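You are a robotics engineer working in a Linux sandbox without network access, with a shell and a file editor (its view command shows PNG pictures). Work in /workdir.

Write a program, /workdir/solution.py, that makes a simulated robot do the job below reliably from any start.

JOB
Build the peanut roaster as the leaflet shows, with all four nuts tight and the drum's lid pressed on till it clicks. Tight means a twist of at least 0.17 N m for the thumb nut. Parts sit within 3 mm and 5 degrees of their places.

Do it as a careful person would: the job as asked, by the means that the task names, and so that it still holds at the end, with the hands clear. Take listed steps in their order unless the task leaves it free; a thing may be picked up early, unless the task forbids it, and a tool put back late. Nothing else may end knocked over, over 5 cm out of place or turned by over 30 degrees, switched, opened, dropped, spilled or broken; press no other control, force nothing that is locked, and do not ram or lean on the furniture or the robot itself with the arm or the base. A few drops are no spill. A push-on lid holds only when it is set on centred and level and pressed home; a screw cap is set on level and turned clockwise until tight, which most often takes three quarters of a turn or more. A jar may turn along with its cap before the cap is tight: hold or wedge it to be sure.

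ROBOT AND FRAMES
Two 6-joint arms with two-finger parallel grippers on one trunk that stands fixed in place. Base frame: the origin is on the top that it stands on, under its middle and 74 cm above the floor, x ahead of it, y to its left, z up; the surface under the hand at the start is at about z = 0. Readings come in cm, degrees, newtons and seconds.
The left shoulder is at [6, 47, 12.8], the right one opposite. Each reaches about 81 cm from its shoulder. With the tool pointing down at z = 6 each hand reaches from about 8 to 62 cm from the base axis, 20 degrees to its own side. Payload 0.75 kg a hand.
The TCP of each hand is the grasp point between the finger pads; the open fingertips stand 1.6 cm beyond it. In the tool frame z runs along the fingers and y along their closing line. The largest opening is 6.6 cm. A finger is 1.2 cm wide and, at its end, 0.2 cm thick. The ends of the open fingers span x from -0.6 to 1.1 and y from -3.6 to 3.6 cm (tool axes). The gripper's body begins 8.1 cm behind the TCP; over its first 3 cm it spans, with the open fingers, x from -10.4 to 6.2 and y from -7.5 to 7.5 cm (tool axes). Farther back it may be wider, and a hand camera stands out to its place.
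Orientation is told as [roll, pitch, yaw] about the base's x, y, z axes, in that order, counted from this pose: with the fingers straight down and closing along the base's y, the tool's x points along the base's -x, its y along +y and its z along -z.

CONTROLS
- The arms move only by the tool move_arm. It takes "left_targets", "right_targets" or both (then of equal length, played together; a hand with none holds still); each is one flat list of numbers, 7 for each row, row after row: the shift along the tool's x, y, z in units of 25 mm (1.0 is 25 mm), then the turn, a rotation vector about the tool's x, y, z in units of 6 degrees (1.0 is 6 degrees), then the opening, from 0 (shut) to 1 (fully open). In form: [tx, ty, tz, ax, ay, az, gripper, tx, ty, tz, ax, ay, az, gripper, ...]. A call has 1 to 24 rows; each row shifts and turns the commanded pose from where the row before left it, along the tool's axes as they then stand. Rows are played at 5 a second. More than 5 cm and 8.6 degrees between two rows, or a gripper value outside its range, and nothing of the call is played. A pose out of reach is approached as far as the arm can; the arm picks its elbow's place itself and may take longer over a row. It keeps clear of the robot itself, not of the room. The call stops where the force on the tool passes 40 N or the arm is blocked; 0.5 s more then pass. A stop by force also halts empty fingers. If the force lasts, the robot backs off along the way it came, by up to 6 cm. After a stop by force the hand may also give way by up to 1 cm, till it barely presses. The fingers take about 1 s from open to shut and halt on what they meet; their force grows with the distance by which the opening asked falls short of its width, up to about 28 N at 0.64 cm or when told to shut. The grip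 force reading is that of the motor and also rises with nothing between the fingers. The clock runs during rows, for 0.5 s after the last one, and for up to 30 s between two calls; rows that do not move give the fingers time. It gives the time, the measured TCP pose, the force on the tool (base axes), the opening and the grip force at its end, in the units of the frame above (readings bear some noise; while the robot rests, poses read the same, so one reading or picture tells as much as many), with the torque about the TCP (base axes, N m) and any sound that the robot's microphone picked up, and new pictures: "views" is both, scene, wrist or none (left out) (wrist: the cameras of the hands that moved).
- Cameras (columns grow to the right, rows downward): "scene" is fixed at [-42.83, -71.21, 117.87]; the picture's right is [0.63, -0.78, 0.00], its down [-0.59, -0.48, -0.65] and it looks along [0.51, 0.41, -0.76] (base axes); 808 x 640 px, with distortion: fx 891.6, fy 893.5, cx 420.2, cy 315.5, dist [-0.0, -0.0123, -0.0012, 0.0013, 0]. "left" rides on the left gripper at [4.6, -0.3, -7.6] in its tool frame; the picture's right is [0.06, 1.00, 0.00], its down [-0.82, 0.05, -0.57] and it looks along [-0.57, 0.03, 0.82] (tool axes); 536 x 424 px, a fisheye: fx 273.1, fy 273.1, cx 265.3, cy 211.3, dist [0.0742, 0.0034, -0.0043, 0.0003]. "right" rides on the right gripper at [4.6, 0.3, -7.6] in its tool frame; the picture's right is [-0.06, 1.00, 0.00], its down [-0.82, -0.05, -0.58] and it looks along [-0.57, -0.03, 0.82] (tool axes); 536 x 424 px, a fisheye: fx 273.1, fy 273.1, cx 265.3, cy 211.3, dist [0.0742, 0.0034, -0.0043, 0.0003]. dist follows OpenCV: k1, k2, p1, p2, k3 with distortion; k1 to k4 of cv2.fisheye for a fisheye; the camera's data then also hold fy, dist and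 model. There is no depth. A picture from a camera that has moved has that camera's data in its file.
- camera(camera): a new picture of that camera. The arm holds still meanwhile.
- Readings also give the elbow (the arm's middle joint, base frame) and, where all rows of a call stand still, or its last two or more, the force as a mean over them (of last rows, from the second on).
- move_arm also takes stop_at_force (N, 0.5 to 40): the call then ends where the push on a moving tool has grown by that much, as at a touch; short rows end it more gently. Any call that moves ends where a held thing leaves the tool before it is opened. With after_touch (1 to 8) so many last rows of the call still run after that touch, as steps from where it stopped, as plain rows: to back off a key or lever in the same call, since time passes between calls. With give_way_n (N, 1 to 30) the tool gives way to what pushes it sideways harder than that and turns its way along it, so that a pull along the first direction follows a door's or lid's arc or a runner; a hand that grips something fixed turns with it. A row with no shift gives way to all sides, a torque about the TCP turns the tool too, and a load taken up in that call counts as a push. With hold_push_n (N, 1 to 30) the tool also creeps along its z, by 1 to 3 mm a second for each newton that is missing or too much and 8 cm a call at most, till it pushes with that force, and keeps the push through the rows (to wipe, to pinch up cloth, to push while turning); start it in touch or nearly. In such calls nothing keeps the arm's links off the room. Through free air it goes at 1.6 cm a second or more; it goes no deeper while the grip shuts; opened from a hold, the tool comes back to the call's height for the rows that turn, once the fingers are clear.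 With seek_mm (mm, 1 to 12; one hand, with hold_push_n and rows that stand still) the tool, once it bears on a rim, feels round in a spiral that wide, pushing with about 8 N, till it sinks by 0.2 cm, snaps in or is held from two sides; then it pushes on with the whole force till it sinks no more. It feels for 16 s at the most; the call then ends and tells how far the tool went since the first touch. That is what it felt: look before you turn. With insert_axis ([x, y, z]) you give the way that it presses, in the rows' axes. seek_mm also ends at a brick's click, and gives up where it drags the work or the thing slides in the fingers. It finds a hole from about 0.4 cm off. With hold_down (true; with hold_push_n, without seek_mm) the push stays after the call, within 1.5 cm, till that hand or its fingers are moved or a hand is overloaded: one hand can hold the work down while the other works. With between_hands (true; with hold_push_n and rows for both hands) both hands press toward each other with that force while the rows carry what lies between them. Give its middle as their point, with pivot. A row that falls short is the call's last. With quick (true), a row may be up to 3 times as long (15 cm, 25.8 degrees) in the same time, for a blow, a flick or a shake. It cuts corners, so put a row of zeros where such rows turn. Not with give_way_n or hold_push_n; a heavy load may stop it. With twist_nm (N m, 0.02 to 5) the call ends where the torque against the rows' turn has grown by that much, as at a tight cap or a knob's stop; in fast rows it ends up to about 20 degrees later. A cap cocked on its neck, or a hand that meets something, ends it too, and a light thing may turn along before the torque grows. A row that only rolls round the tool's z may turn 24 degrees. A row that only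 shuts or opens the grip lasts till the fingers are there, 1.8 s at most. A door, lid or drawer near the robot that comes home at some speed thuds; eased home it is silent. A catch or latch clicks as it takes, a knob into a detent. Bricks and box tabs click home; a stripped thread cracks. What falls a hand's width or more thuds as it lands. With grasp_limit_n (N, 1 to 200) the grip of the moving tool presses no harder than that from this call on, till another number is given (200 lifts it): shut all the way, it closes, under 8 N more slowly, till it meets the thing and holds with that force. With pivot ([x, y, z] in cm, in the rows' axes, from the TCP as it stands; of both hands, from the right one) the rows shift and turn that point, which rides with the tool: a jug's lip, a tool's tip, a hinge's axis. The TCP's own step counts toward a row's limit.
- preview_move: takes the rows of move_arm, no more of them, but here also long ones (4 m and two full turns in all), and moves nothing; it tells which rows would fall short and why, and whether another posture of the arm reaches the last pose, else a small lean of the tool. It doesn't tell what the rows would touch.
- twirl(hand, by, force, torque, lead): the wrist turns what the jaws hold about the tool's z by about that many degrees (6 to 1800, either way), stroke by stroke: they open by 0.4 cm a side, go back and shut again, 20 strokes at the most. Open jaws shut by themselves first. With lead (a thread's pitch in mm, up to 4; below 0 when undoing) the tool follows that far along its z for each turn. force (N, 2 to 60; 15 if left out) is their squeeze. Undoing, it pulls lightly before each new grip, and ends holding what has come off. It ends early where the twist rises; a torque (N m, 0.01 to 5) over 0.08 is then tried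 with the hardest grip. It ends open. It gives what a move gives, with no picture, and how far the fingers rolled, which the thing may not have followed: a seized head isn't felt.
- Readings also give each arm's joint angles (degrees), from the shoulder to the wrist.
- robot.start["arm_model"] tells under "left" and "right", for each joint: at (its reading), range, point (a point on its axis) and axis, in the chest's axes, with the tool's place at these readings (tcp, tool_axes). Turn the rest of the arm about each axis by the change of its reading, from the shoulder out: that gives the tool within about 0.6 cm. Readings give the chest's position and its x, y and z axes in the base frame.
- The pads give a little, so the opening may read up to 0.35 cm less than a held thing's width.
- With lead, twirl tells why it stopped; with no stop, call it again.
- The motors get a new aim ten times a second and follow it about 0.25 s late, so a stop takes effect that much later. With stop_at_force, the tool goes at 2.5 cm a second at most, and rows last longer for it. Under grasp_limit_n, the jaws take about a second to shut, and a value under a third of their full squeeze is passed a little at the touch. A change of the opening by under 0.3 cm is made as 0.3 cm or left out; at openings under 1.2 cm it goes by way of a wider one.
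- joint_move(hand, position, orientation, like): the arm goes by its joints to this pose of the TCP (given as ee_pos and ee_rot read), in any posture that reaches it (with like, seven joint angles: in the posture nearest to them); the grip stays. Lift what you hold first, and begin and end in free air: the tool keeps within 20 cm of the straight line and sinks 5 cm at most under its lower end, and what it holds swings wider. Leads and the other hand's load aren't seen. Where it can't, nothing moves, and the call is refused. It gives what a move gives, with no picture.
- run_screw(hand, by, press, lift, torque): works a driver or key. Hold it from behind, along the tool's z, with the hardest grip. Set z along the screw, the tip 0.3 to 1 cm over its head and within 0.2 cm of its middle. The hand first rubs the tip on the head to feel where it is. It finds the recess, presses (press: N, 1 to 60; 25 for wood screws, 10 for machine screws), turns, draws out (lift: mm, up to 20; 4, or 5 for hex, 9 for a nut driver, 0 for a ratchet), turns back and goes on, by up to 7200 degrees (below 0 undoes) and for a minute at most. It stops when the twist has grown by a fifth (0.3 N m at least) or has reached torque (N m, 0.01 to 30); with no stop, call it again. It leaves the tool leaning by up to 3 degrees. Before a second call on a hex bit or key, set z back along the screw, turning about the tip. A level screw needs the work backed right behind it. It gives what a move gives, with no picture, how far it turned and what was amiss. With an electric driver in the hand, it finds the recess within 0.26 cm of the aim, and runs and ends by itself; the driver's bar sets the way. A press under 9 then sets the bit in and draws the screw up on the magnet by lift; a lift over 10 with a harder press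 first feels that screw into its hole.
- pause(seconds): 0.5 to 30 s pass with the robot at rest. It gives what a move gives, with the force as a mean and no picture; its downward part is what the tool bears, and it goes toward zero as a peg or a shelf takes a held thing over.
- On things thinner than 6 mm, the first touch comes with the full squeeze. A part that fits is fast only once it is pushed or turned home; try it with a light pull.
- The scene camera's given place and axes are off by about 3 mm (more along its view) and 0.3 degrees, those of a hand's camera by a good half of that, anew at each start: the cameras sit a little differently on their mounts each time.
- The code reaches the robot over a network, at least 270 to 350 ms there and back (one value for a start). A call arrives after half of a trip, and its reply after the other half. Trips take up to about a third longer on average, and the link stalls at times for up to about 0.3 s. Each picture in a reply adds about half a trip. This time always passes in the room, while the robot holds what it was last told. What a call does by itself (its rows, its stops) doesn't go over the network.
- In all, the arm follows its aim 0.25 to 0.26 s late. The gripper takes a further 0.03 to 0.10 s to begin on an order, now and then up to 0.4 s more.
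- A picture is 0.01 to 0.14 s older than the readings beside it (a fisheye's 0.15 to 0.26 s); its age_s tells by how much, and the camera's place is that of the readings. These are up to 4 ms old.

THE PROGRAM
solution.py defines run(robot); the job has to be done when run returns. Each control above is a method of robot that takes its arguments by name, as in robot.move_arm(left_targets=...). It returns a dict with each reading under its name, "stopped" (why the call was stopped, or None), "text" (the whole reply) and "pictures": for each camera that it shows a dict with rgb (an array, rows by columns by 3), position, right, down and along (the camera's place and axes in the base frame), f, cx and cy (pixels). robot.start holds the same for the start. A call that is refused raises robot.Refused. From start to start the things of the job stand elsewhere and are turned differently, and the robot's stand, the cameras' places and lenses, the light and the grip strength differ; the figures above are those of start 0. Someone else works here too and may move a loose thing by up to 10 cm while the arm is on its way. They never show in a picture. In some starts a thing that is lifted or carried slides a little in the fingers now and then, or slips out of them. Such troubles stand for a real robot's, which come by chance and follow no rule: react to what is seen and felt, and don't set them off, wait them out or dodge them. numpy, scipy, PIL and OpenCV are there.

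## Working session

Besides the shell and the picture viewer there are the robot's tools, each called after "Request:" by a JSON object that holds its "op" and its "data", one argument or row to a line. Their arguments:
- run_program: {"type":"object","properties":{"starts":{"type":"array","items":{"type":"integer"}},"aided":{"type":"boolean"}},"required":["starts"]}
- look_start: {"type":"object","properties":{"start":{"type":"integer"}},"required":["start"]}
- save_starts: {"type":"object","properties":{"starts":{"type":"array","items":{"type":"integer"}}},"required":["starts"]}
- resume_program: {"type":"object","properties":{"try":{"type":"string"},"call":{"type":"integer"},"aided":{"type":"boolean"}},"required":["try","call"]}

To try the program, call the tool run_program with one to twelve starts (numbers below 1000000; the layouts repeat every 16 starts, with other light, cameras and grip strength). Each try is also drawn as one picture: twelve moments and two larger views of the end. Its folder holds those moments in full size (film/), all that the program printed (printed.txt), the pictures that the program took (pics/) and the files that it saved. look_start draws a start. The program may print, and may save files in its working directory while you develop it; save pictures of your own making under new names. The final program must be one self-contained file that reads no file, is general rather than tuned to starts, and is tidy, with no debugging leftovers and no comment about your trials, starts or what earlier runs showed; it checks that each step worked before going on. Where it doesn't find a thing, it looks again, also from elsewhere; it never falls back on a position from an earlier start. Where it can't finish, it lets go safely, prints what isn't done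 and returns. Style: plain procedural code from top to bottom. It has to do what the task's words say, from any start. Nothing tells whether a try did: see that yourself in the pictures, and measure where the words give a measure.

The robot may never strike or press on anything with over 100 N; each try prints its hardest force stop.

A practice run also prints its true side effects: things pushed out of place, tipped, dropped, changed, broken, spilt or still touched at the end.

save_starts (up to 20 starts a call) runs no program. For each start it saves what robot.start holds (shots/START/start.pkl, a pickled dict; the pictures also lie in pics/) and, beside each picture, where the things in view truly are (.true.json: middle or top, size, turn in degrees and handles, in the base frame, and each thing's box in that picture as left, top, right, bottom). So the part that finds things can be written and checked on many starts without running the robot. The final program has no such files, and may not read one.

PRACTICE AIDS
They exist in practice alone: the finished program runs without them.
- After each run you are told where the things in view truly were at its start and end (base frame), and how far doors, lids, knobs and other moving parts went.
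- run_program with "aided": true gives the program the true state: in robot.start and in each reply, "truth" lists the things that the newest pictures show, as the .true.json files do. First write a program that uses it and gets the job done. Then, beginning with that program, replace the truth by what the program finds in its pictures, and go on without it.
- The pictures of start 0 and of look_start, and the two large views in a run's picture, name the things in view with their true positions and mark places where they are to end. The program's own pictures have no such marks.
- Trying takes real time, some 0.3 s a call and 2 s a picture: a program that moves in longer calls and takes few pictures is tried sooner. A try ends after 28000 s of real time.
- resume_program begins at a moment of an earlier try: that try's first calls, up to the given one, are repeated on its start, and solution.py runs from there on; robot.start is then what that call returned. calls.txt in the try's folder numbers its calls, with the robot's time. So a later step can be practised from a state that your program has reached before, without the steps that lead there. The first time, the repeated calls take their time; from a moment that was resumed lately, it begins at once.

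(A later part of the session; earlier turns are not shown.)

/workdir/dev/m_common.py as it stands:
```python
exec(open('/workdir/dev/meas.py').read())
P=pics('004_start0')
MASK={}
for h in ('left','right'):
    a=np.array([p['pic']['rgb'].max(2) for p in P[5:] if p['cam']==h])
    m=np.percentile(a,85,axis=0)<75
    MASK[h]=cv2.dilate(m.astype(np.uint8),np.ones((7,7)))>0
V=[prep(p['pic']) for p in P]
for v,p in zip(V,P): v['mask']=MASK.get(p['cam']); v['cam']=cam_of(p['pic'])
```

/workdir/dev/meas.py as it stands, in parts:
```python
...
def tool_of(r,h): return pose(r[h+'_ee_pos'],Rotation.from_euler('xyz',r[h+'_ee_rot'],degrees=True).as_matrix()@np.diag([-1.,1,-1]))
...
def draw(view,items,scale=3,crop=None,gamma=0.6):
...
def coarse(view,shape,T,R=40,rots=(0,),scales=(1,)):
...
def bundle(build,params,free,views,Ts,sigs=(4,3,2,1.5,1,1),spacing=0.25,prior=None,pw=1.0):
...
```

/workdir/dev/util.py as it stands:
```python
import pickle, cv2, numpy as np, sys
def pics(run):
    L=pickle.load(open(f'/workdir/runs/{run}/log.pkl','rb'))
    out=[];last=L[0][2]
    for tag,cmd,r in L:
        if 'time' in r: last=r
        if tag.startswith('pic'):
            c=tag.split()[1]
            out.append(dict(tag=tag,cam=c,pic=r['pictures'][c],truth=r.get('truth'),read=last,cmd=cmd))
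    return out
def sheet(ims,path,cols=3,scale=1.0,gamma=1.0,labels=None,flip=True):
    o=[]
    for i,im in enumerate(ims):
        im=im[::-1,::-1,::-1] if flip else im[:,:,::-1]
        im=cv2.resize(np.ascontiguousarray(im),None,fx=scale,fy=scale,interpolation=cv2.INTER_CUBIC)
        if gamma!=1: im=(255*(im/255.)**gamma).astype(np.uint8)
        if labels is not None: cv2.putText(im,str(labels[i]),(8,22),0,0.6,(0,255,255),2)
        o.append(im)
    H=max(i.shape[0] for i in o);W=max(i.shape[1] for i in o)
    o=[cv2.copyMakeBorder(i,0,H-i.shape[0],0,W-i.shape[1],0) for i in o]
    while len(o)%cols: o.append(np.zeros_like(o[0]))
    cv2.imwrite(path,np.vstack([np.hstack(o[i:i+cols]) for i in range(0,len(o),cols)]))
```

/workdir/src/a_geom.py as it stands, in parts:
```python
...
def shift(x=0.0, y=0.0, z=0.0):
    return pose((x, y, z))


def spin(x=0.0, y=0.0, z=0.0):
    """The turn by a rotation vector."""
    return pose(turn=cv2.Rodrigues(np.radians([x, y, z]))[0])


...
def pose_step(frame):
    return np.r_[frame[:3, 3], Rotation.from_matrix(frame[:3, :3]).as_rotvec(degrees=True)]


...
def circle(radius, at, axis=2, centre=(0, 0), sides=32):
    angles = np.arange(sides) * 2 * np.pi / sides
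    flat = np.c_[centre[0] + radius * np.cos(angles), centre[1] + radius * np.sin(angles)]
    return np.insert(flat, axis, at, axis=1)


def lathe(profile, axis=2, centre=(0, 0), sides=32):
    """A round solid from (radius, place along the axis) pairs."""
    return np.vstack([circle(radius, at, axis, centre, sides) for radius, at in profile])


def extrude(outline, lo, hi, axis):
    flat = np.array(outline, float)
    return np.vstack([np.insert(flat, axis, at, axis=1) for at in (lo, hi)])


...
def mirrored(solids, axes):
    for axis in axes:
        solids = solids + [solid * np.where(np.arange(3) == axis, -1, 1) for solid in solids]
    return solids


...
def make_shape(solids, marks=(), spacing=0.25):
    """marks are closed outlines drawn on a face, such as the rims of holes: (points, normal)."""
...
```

View /workdir/viz/a.png

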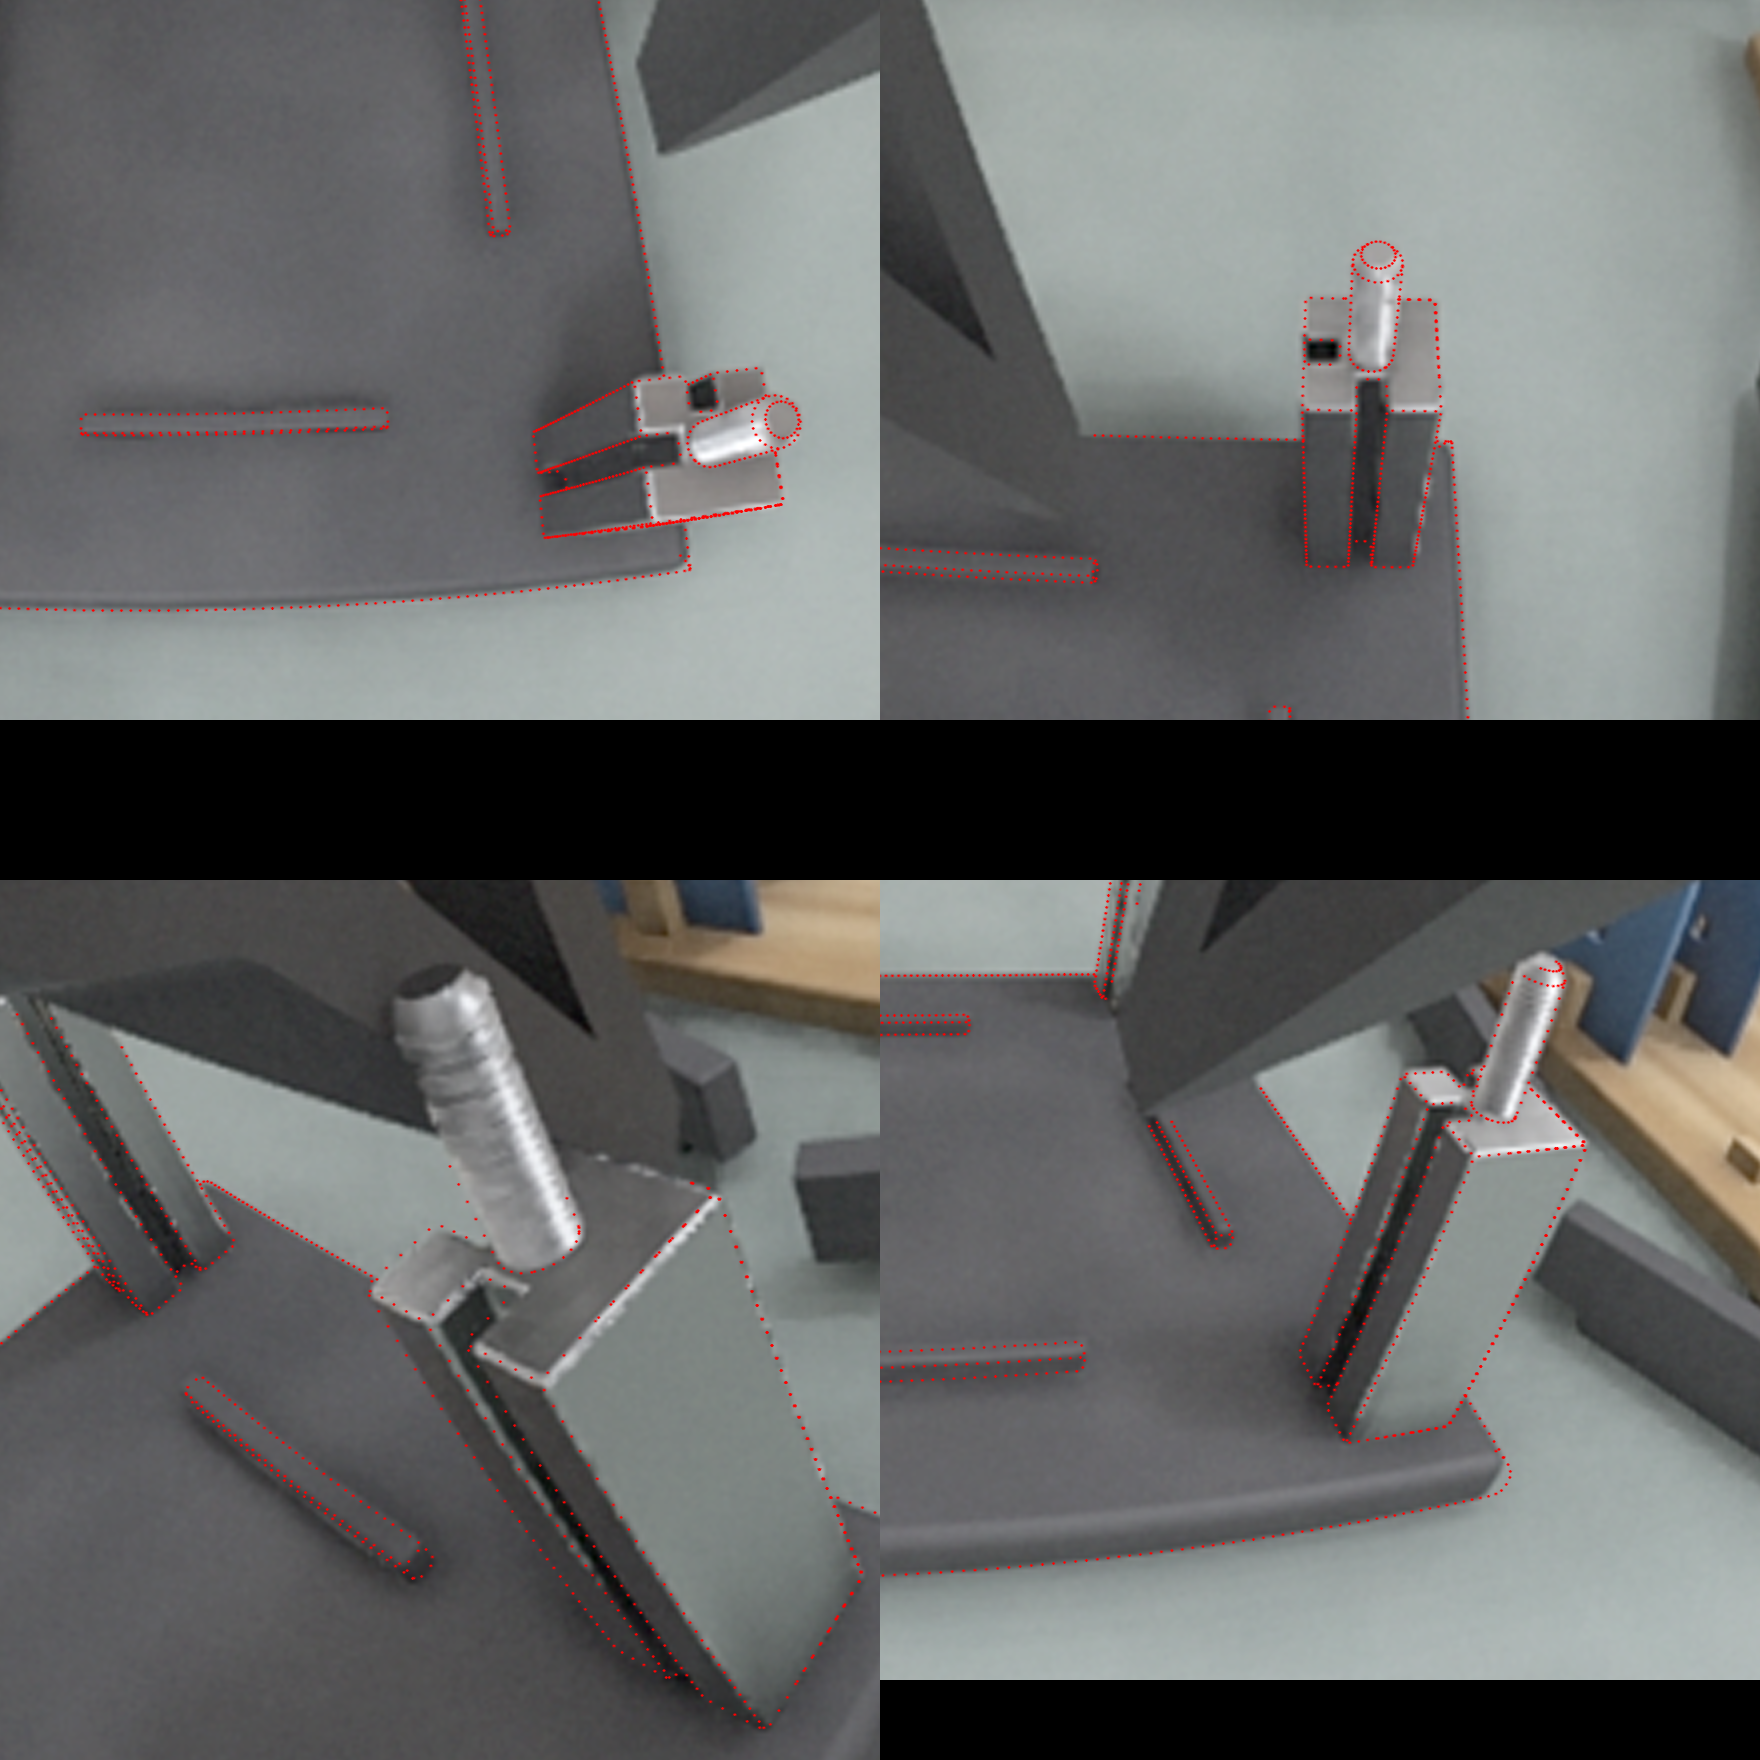

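```bash
cd /workdir; cat > dev/m_parts.py <<'EOF'
exec(open('/workdir/dev/m_common.py').read())
def bar(p): return [box(-5,5,-.4,.4,p['k'],2),box(-p['L'],p['L'],-.4,.4,0,p['k'])],[]
def bridge(p):
    t,w,g,b,f=p['t'],p['w'],p['g'],p['b'],p['f']
    prong=extrude([(g,f),(w,f),(w,6),(g+p['cx'],6),(g,6-p['cz'])],-t,t,1)
    marks=[(circle(p['r'],b,2,(s*p['hx'],0),20),UP) for s in (-1,1)]
    return [box(-6.8,6.8,-1,1,0,b),box(-w,w,-t,t,b,f)]+mirrored([prong],[0]),marks
def panel(L,n):
    def build(p):
        marks=[(circle(p['r'],s*0.15,1,((i-(n-1)/2)*p['dx'],p['hz']),16),np.array([0,s,0.])) for s in (-1,1) for i in range(n)]
        return [box(-L,L,-.15,.15,0,5.1)],marks
    return build
def pan(p):
    t,f,z,g,d=p['t'],p['f'],p['z'],p['g'],p['d']
    xs=[-7.25]+[c*d+s*g for c in (-1.5,-.5,.5,1.5) for s in (-1,1)]+[7.25]
    side=[box(-7.25,7.25,4.4-t,4.4,f,z)]+[box(a,b,4.4-t,4.4,z,2) for a,b in zip(xs[::2],xs[1::2])]
    return [box(-7.25,7.25,-4.4,4.4,0,f)]+mirrored(side,[1])+mirrored([box(7.25-t,7.25,t-4.4,4.4-t,f,2)],[0]),[]
def bearing(p):
    g,f,w,t=p['g'],p['f'],p['w'],p['t']
    def prong(w,lo,hi): return extrude([(g,0),(w,0),(w,2.8),(g+p['cx'],2.8),(g,2.8-p['cz'])],lo,hi,1)
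    return [box(-g,g,-1.1,1.1,0,f)]+mirrored([prong(w,-t,t)]+mirrored([prong(1.6,t,1.1)],[1]),[0]),[]
def nut(p): return [lathe([(p['R'],p['z']),(p['R'],1.5)]),lathe([(p['c'],0),(p['c'],p['z'])])],[(circle(p['r'],1.5,sides=20),UP)]
def lid(p): return [lathe([(p['R'],0),(p['R'],p['z'])]),lathe([(p['k'],p['z']),(p['k'],p['top']-0.2),(p['k2'],p['top'])],sides=24)],[]
def drum(p):
    R,L=p['R'],p['L']
    so=[lathe([(R,-L),(R,L)],0,sides=48)]+mirrored([lathe([(p['R2'],L),(p['R2'],p['L2'])],0,sides=48),lathe([(p['cr'],p['L2']),(p['cr'],p['cl'])],0,sides=24)],[0])
    so+=[lathe([(p['ar'],-p['a0']),(p['ar'],p['a1'])],0,sides=24),lathe([(p['nr'],3),(p['nr'],p['top'])]),
         box(p['a1'],p['a2'],-p['aw'],p['aw'],-p['hz']-p['ae'],p['at']),lathe([(p['hr'],p['a2']),(p['hr'],p['he']-0.3),(p['hr']-0.3,p['he'])],0,(0,-p['hz']),24)]
    return so,[(circle(p['ni'],p['top']),UP)]
J=dict(
 bar=(bar,dict(k=0.7,L=4.0),shift(23.8,-18.3,0)@spin(z=28),[18,19,20,22,21,13]),
 bridge=(bridge,dict(t=0.7,w=2.1,g=1.25,b=0.6,f=3.6,cx=0.2,cz=0.4,r=0.37,hx=5.8),shift(28.5,-55,0)@spin(z=152),[23,24,25,26,27,28]),
 short=(panel(5.35,4),dict(r=0.3,dx=2.2,hz=2.0),shift(43,-33.8,1),[30,31,32,35]),
 long=(panel(8.35,7),dict(r=0.3,dx=2.2,hz=2.0),shift(42,-22.4,1),[33,34,35,11]),
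 pan=(pan,dict(t=0.25,f=0.25,z=1.5,g=0.5,d=3.2),shift(32.7,45.4,1.7)@spin(z=82)@spin(y=5)@shift(z=-1),[36,37,38,39,40,41]),
 bearing=(bearing,dict(g=0.55,f=0.9,w=1.2,t=0.75,cx=0.4,cz=0.7),shift(35.2,17,1),[42,43,44,45,46,47]),
 nut=(nut,dict(R=1.15,z=0.3,c=0.7,r=0.33),shift(25.9,16.9,1),[48,49,50]),
 lid=(lid,dict(R=2.3,z=1.2,k=0.7,k2=0.55,top=2.6),shift(44,2.5,0),[5,6,8,16,51,52]),
 drum=(drum,dict(R=4.2,L=6.6,R2=4.3,L2=7,cr=0.75,cl=7.8,ar=0.45,a0=10.6,a1=11.3,a2=11.8,aw=0.6,hz=5,ae=0.6,at=0.6,hr=0.8,he=16.8,nr=2.0,ni=1.8,top=6.2),shift(46.5,30,7.6)@spin(z=-90),[53,54,55,56,57,58,59,60]))
for name in sys.argv[1:]:
    build,par,W,I=J[name]
    sh=make_shape(*build(par),0.15)
    Ts=[coarse(V[i],sh,inv(V[i]['cam'])@W,rots=(-3,-1.5,0,1.5,3),scales=(0.92,0.96,1,1.04)) for i in I]
    vs=[V[i] for i in I]
    par,Ts,sh=bundle(build,par,list(par),vs,Ts,sigs=(5,4,4,3,3,2,2,2,1.5,1.5,1,1),spacing=0.12 if name not in('drum',) else 0.25,pw=4)
    for i,T in zip(I,Ts):
        C=W@inv(T);h=P[i]['cam'];tool=tool_of(P[i]['read'],h);D=C@inv(V[i]['cam'])
        print(i,'tcp err',np.round((D@tool)[:3,3]-tool[:3,3],2),'rot err',np.round(pose_step(D)[3:],2))
    ims=[draw(V[i],[(sh,T,(255,0,0) if name!='bridge' else (0,255,255))],5 if name in('bearing','nut','lid') else 2.5 if name!='drum' else 2,'auto') for i,T in zip(I,Ts)]
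    sheet(ims,f'viz/m_{name}.png',3)
EOF
python3 dev/m_parts.py bar bridge short long pan bearing nut lid drum; python3 -c "
import cv2,numpy as np
def st(n,out):
    ims=[cv2.imread(f'viz/m_{k}.png') for k in n];W=max(i.shape[1] for i in ims)
    cv2.imwrite(out,np.vstack([cv2.copyMakeBorder(i,0,0,0,W-i.shape[1],0) for i in ims]))
st(['bearing','nut','lid'],'viz/a.png')
"
```

```text
rms 0.268 {'k': 0.418, 'L': 3.901}
18 tcp err [ 0.69 -0.32 -0.08] rot err [-3.12 -2.42  3.26]
19 tcp err [ 0.43 -0.69  0.27] rot err [-4.47 -3.53  2.29]
20 tcp err [ 0.15 -0.85 -0.12] rot err [-3.96  0.3   5.02]
22 tcp err [ 0.31 -0.55  0.04] rot err [-4.43  0.38  5.72]
21 tcp err [0.94 0.02 0.62] rot err [-1.15 -4.78  4.32]
13 tcp err [ 0.49  0.04 -0.33] rot err [-6.82 -3.07  2.35]
rms 0.287 {'t': 0.673, 'w': 2.072, 'g': 1.17, 'b': 0.732, 'f': 3.764, 'cx': 0.012, 'cz': -0.001, 'r': 0.353, 'hx': 5.82}
23 tcp err [-0.16 -0.04 -0.02] rot err [-3.01  2.62  2.02]
24 tcp err [ 0.23 -0.01  0.01] rot err [-3.21  2.08  1.93]
25 tcp err [-0.46  0.03  0.06] rot err [-2.9   3.31  2.02]
26 tcp err [-0.73  0.97 -0.2 ] rot err [-1.38  4.24  3.4 ]
27 tcp err [-0.54  0.86 -0.31] rot err [-1.22  4.07  3.34]
28 tcp err [ 0.44 -0.46  0.29] rot err [-4.02  1.63  1.95]
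rms 0.343 {'r': 0.27, 'dx': 2.036, 'hz': 2.3}
30 tcp err [ 0.13 -0.54 -0.3 ] rot err [-2.88  1.73  2.42]
31 tcp err [-2.52 -0.32 -4.17] rot err [ -1.57 -27.52   1.75]
32 tcp err [-0.68  0.06 -0.71] rot err [-2.39  2.03  3.47]
35 tcp err [-0.26  0.91  0.25] rot err [-5.82 -3.26  1.35]
rms 0.299 {'r': 0.027, 'dx': 2.469, 'hz': 2.281}
33 tcp err [-0.61  3.68  0.63] rot err [-1.68 -1.45  1.23]
34 tcp err [-11.39  -0.83  -2.41] rot err [  2.73 -33.08   0.52]
35 tcp err [0.47 0.09 0.38] rot err [-4.89 -2.61  2.28]
11 tcp err [ 0.91 -0.2  -0.36] rot err [-3.59 -3.44  1.96]
rms 0.329 {'t': 0.286, 'f': 0.381, 'z': 1.379, 'g': 0.479, 'd': 3.196}
36 tcp err [-0.03  0.04 -0.1 ] rot err [ 0.32  2.61 -0.1 ]
37 tcp err [ 0.07 -0.01 -0.14] rot err [ 0.07  2.69 -0.07]
38 tcp err [ 0.07 -0.36 -0.11] rot err [-0.5   2.69 -0.53]
39 tcp err [ 0.05 -0.12 -0.35] rot err [ 0.03  2.56 -0.34]
40 tcp err [-0.02  0.04 -0.11] rot err [ 0.63  2.62 -0.1 ]
41 tcp err [ 0.   -0.06 -0.3 ] rot err [0.56 2.83 0.03]
rms 0.315 {'g': 0.559, 'f': 0.772, 'w': 1.106, 't': 0.776, 'cx': 0.347, 'cz': 0.827}
42 tcp err [-0.02  0.62  0.22] rot err [0.75 0.41 0.36]
43 tcp err [0.28 0.72 0.15] rot err [ 0.87  1.8  -0.01]
44 tcp err [0.15 0.67 0.01] rot err [ 1.27  1.95 -0.03]
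45 tcp err [0.55 0.76 0.06] rot err [ 1.43 -0.23  1.58]
46 tcp err [ 0.04  0.15 -0.03] rot err [ 0.04  2.36 -0.97]
47 tcp err [0.33 0.61 0.09] rot err [0.73 1.71 0.27]
rms 0.371 {'R': 1.2, 'z': 0.448, 'c': 0.669, 'r': 0.354}
48 tcp err [0.3  0.79 0.17] rot err [ 1.22  1.45 -1.17]
49 tcp err [ 0.18  0.35 -0.17] rot err [-1.47  2.27 -1.8 ]
50 tcp err [0.7  0.66 0.79] rot err [3.54 7.79 1.89]
rms 0.274 {'R': 2.317, 'z': 1.067, 'k': 0.694, 'k2': 0.618, 'top': 2.592}
5 tcp err [0.72 2.43 0.04] rot err [-2.78 -3.3  -0.83]
6 tcp err [0.91 1.32 0.1 ] rot err [-3.02 -2.86  2.68]
8 tcp err [0.96 1.71 0.09] rot err [-3.34 -1.   -1.12]
16 tcp err [-0.48  2.39  0.01] rot err [-3.99 -1.77 -1.73]
51 tcp err [ 0.16  2.59 -0.02] rot err [1.23 1.11 4.79]
52 tcp err [-0.35  2.25 -0.09] rot err [1.47 1.43 7.82]
rms 0.36 {'R': 4.279, 'L': 6.446, 'R2': 4.458, 'L2': 6.797, 'cr': 0.958, 'cl': 7.754, 'ar': 0.366, 'a0': 11.111, 'a1': 11.538, 'a2': 11.535, 'aw': 0.795, 'hz': 5.253, 'ae': 0.779, 'at': 0.584, 'hr': 0.886, 'he': 16.532, 'nr': 1.912, 'ni': 1.911, 'top': 6.131}
53 tcp err [-0.54  0.42  0.55] rot err [0.35 0.81 0.15]
54 tcp err [-0.78  0.25 -0.17] rot err [1.72 0.44 3.96]
55 tcp err [-0.39  0.79  0.23] rot err [-0.22  1.84 -0.25]
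56 tcp err [-0.01  0.91  0.44] rot err [-0.32  1.16  0.41]
57 tcp err [-0.31 -0.01  0.57] rot err [1.01 1.27 0.24]
58 tcp err [-0.72  0.66 -0.09] rot err [ 0.67  0.32 -1.18]
59 tcp err [-0.3  -0.34 -0.14] rot err [ 2.54 -0.46  0.27]
60 tcp err [-0.49  0.59 -0.24] rot err [0.04 1.71 0.89]
```

View /workdir/viz/a.png

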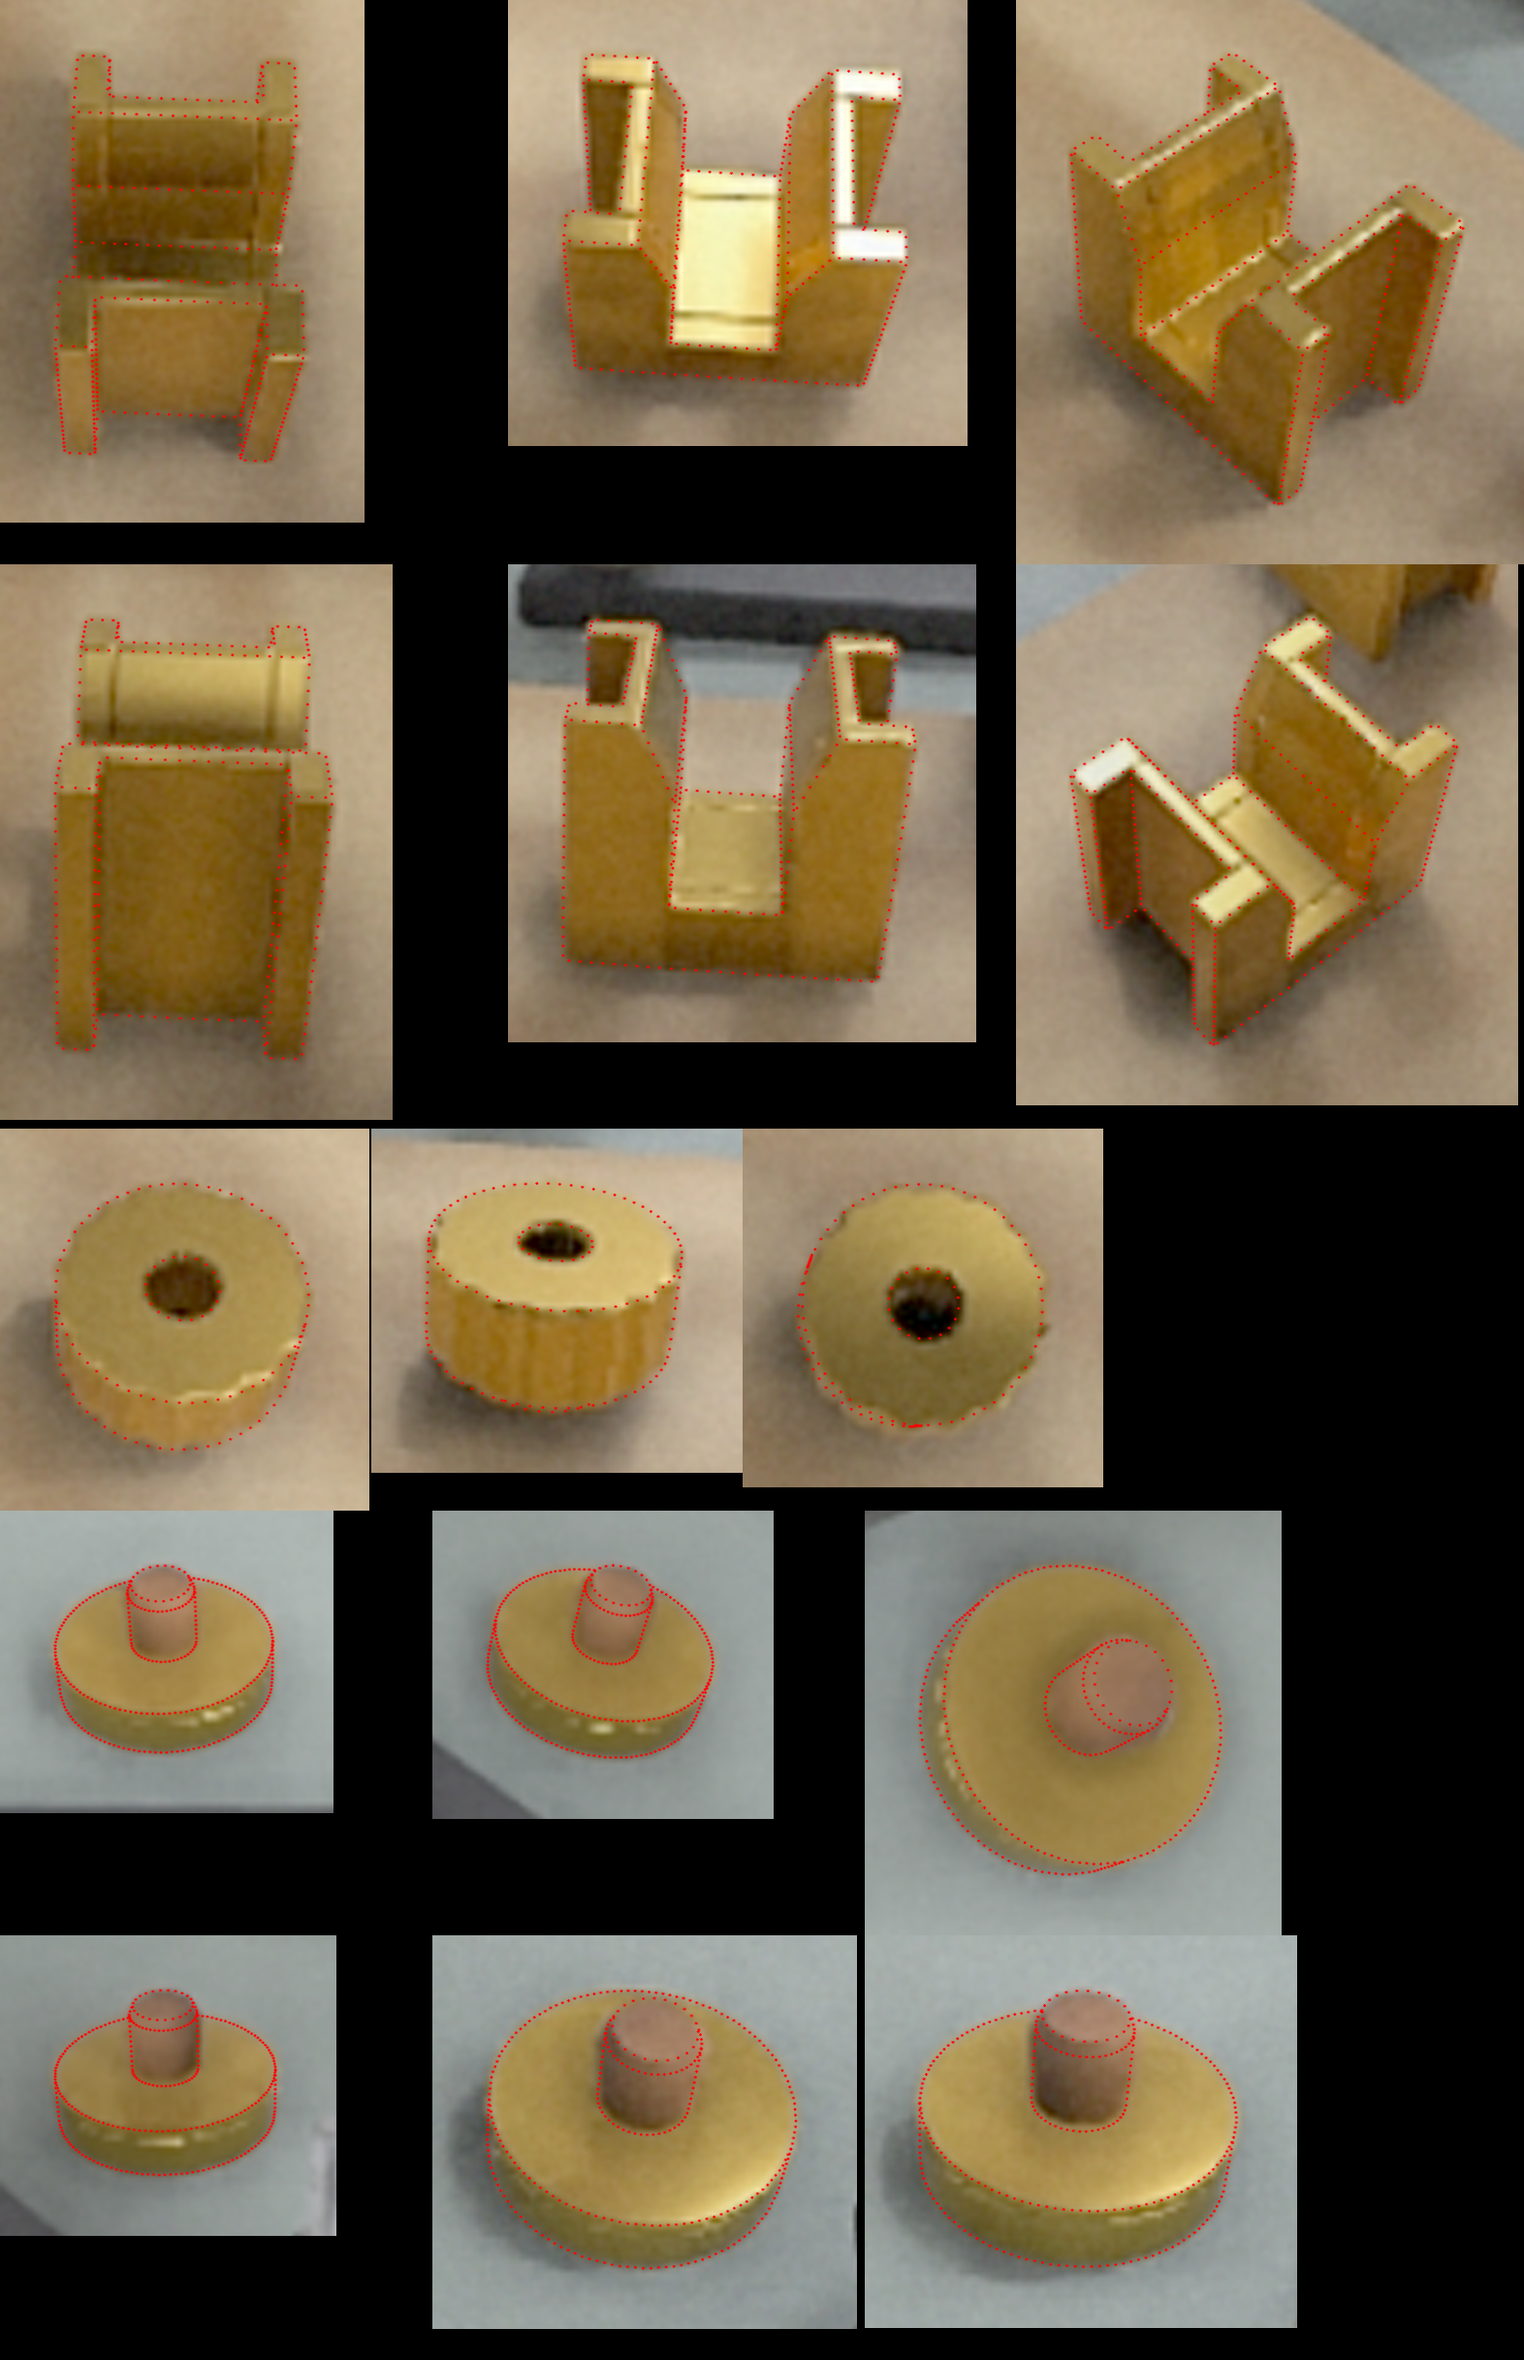

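View /workdir/viz/m_drum.png

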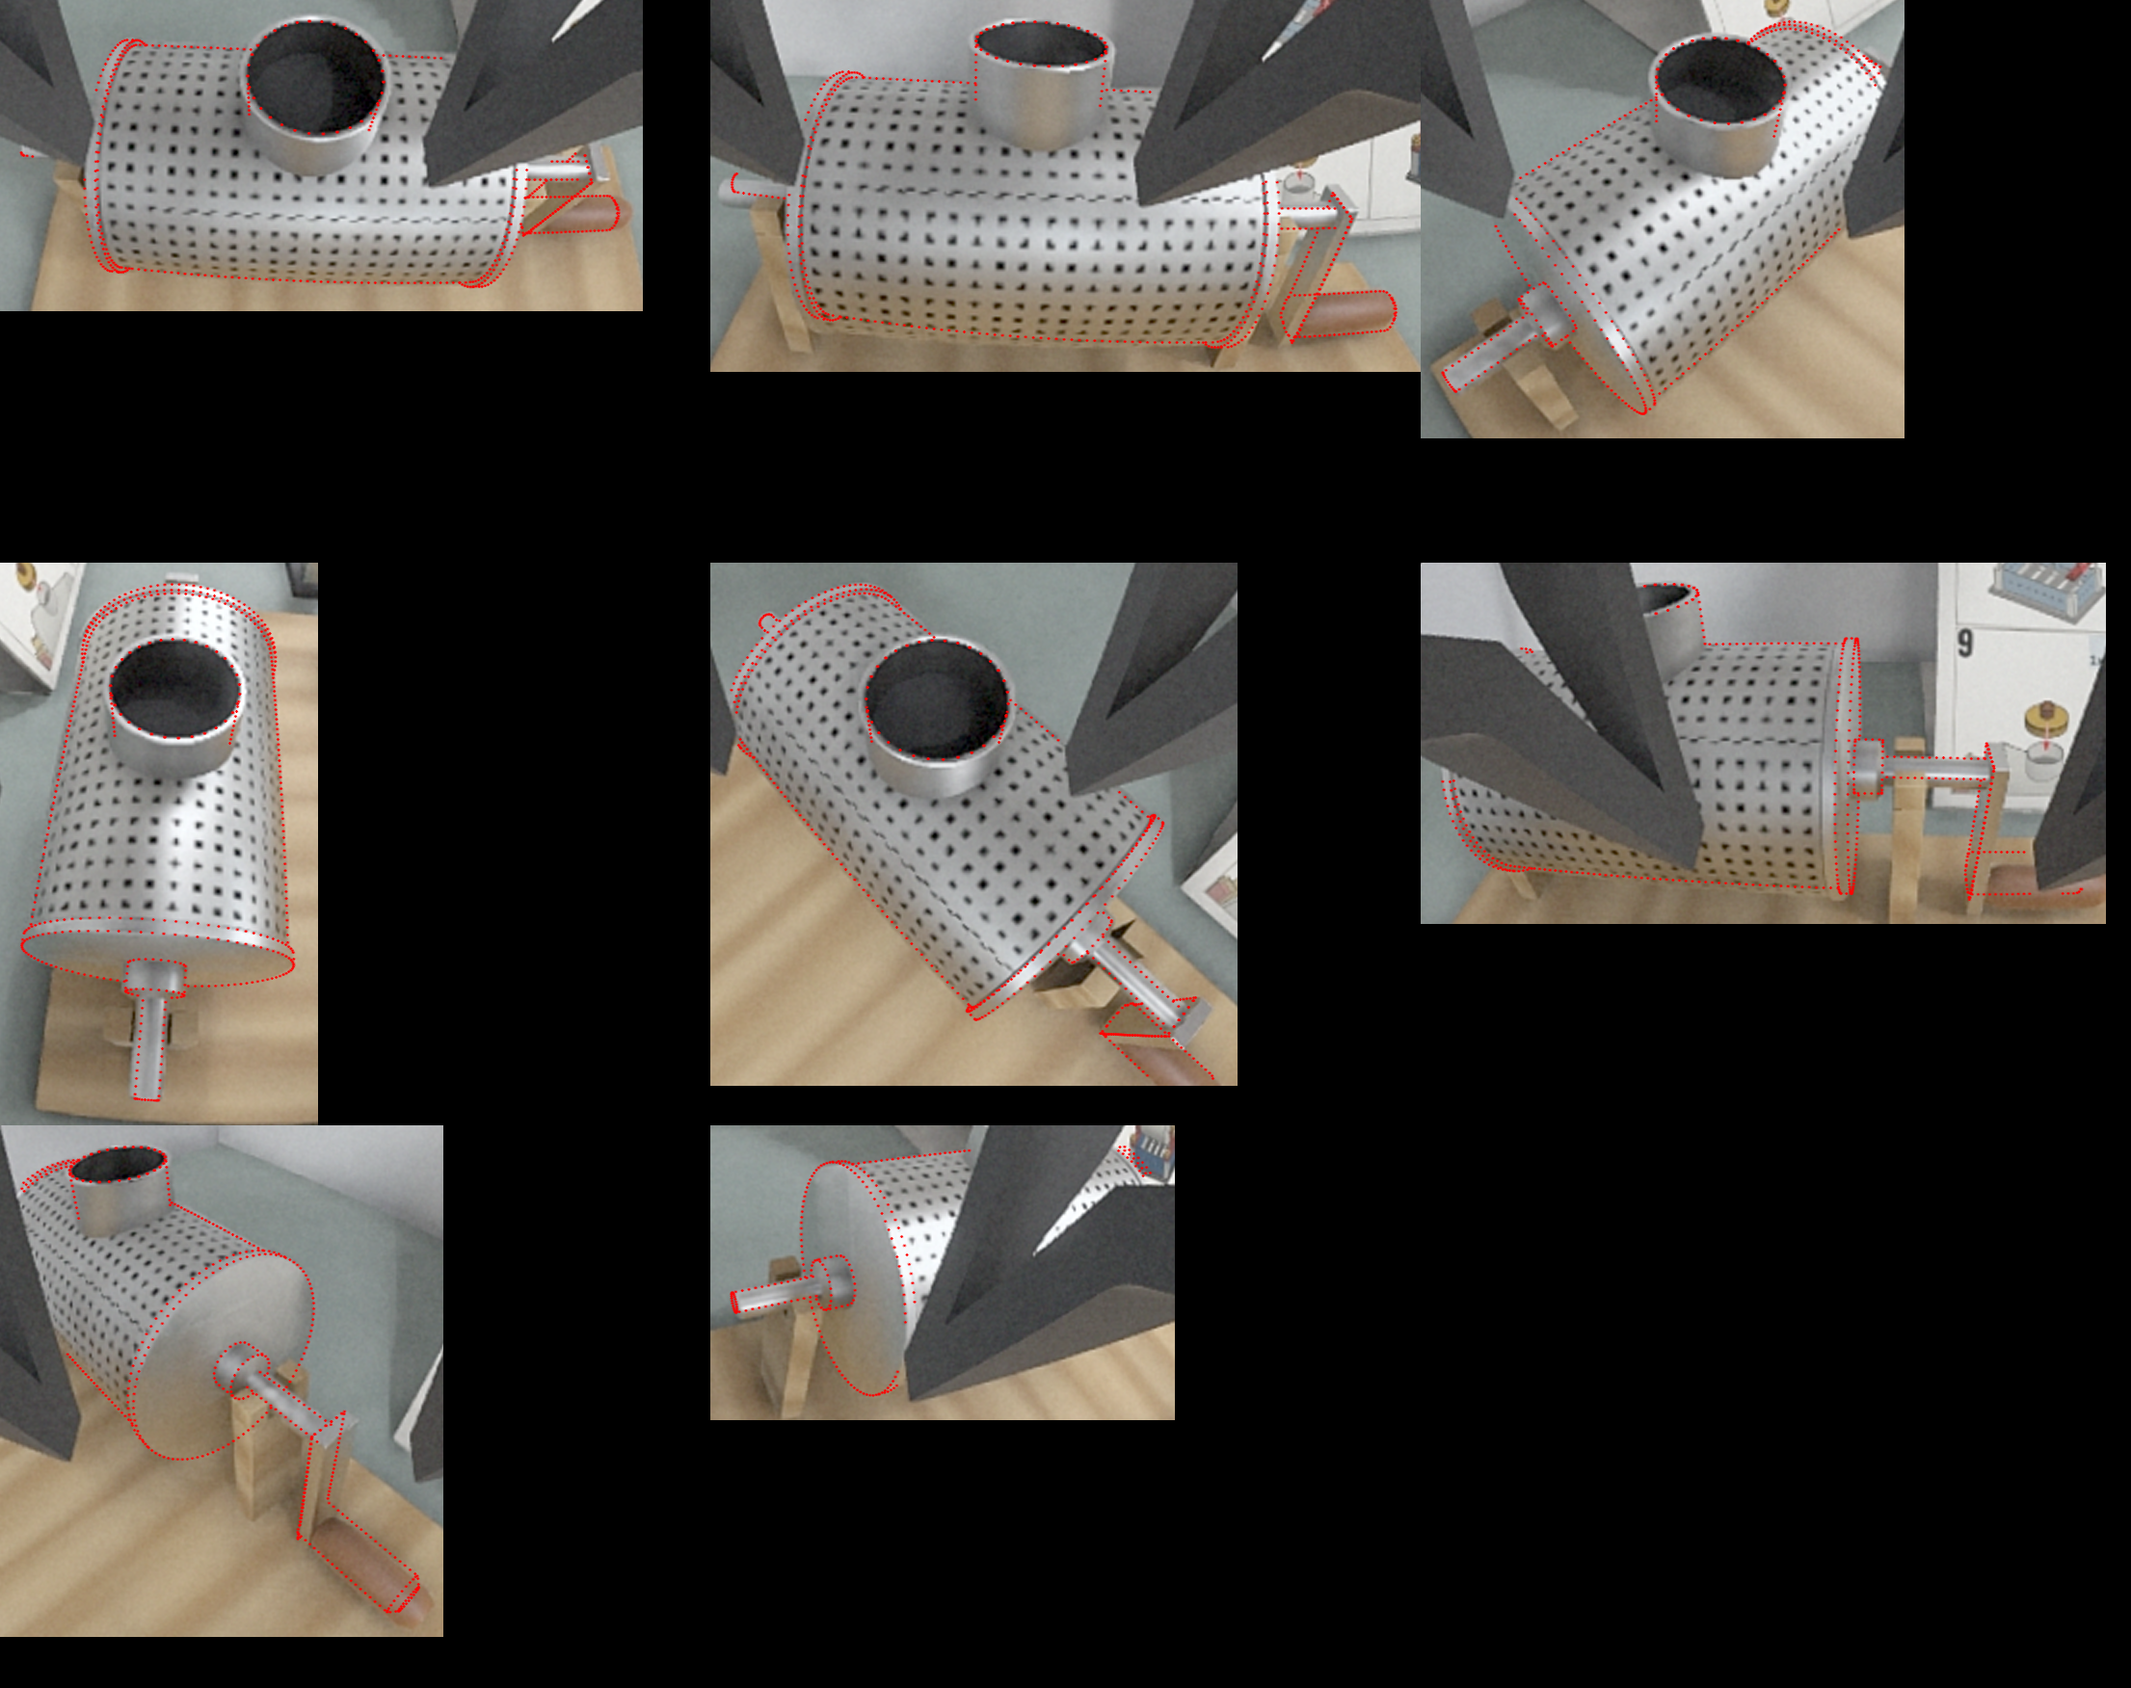

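```bash
cd /workdir; python3 - <<'EOF'
s=open('dev/m_parts.py').read()
s=s.replace("    R,L=p['R'],p['L']\n","    p=dict(p,R2=4.3,he=27.4-p['a0']);R,L=p['R'],p['L']\n")
s=s.replace("dict(R=4.2,L=6.6,R2=4.3,L2=7,cr=0.75,cl=7.8,ar=0.45,a0=10.6,a1=11.3,a2=11.8,aw=0.6,hz=5,ae=0.6,at=0.6,hr=0.8,he=16.8,nr=2.0,ni=1.8,top=6.2),shift(46.5,30,7.6)","dict(R=4.2,L=6.2,L2=6.6,cr=0.9,cl=7.5,ar=0.4,a0=10.8,a1=11.1,a2=11.7,aw=0.7,hz=5.5,ae=0.8,at=0.7,hr=0.85,nr=2.0,ni=1.82,top=6.0),shift(46.5,29.85,7.8)")
s=s.replace("(p['hr'],p['he']-0.3),(p['hr']-0.3,p['he'])","(p['hr'],p['he']-0.6),(p['hr']-0.25,p['he']-0.17),(p['hr']-0.6,p['he'])")
s=s.replace("dict(t=0.7,w=2.1,g=1.25,b=0.6,f=3.6,cx=0.2,cz=0.4,r=0.37,hx=5.8)","dict(t=0.7,w=2.1,g=1.15,b=0.8,f=3.8,cx=0.15,cz=0.45,r=0.37,hx=5.8)").replace("[30,31,32,35]","[30,32]").replace("[33,34,35,11]","[33,11]").replace("dict(r=0.3,dx=2.2,hz=2.0)","dict(r=0.3,dx=2.0,hz=2.3)")
s=s.replace("    par,Ts,sh=bundle(build,par,list(par),vs,Ts,sigs=(5,4,4,3,3,2,2,2,1.5,1.5,1,1)","    par,Ts,sh=bundle(build,par,[],vs,Ts,sigs=(5,4,3,2,2),pw=4)\n    par,Ts,sh=bundle(build,par,list(par),vs,Ts,sigs=(2,2,1.5,1.5,1,1)")
s=s.replace("        print(i,'tcp","        0 and print(i,'tcp")
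s=s.replace("sheet(ims,f'viz/m_{name}.png',3)","sheet(ims,f'viz/m_{name}.png',3);pickle.dump(ims,open(f'viz/m_{name}.pkl','wb'))")
open('dev/m_parts.py','w').write(s)
EOF
python3 dev/m_parts.py bar bridge short long pan drum | grep -v "{}"; python3 -c "
import sys; sys.path.insert(0,'dev')
from util import *
L=lambda n:pickle.load(open(f'viz/m_{n}.pkl','rb'))
ims=[L('bar')[1],L('bridge')[3],L('short')[1],L('long')[1],L('pan')[3],L('drum')[5]]
ims=[cv2.resize(i,None,fx=min(1,620/i.shape[1]),fy=min(1,620/i.shape[1]),interpolation=cv2.INTER_AREA) for i in ims]
sheet(ims,'viz/a.png',3)
"
```

```text
rms 0.263 {'k': 0.418, 'L': 3.911}
rms 0.281 {'t': 0.674, 'w': 2.072, 'g': 1.164, 'b': 0.732, 'f': 3.763, 'cx': 0.052, 'cz': 0.482, 'r': 0.353, 'hx': 5.82}
rms 0.348 {'r': 0.297, 'dx': 2.016, 'hz': 2.33}
rms 0.306 {'r': 0.192, 'dx': 2.006, 'hz': 2.4}
rms 0.332 {'t': 0.284, 'f': 0.378, 'z': 1.377, 'g': 0.479, 'd': 3.197}
rms 0.359 {'R': 4.212, 'L': 6.129, 'L2': 6.464, 'cr': 0.913, 'cl': 7.38, 'ar': 0.398, 'a0': 10.581, 'a1': 11.043, 'a2': 11.616, 'aw': 0.77, 'hz': 5.412, 'ae': 0.88, 'at': 0.673, 'hr': 0.833, 'nr': 2.026, 'ni': 1.812, 'top': 5.901}
```

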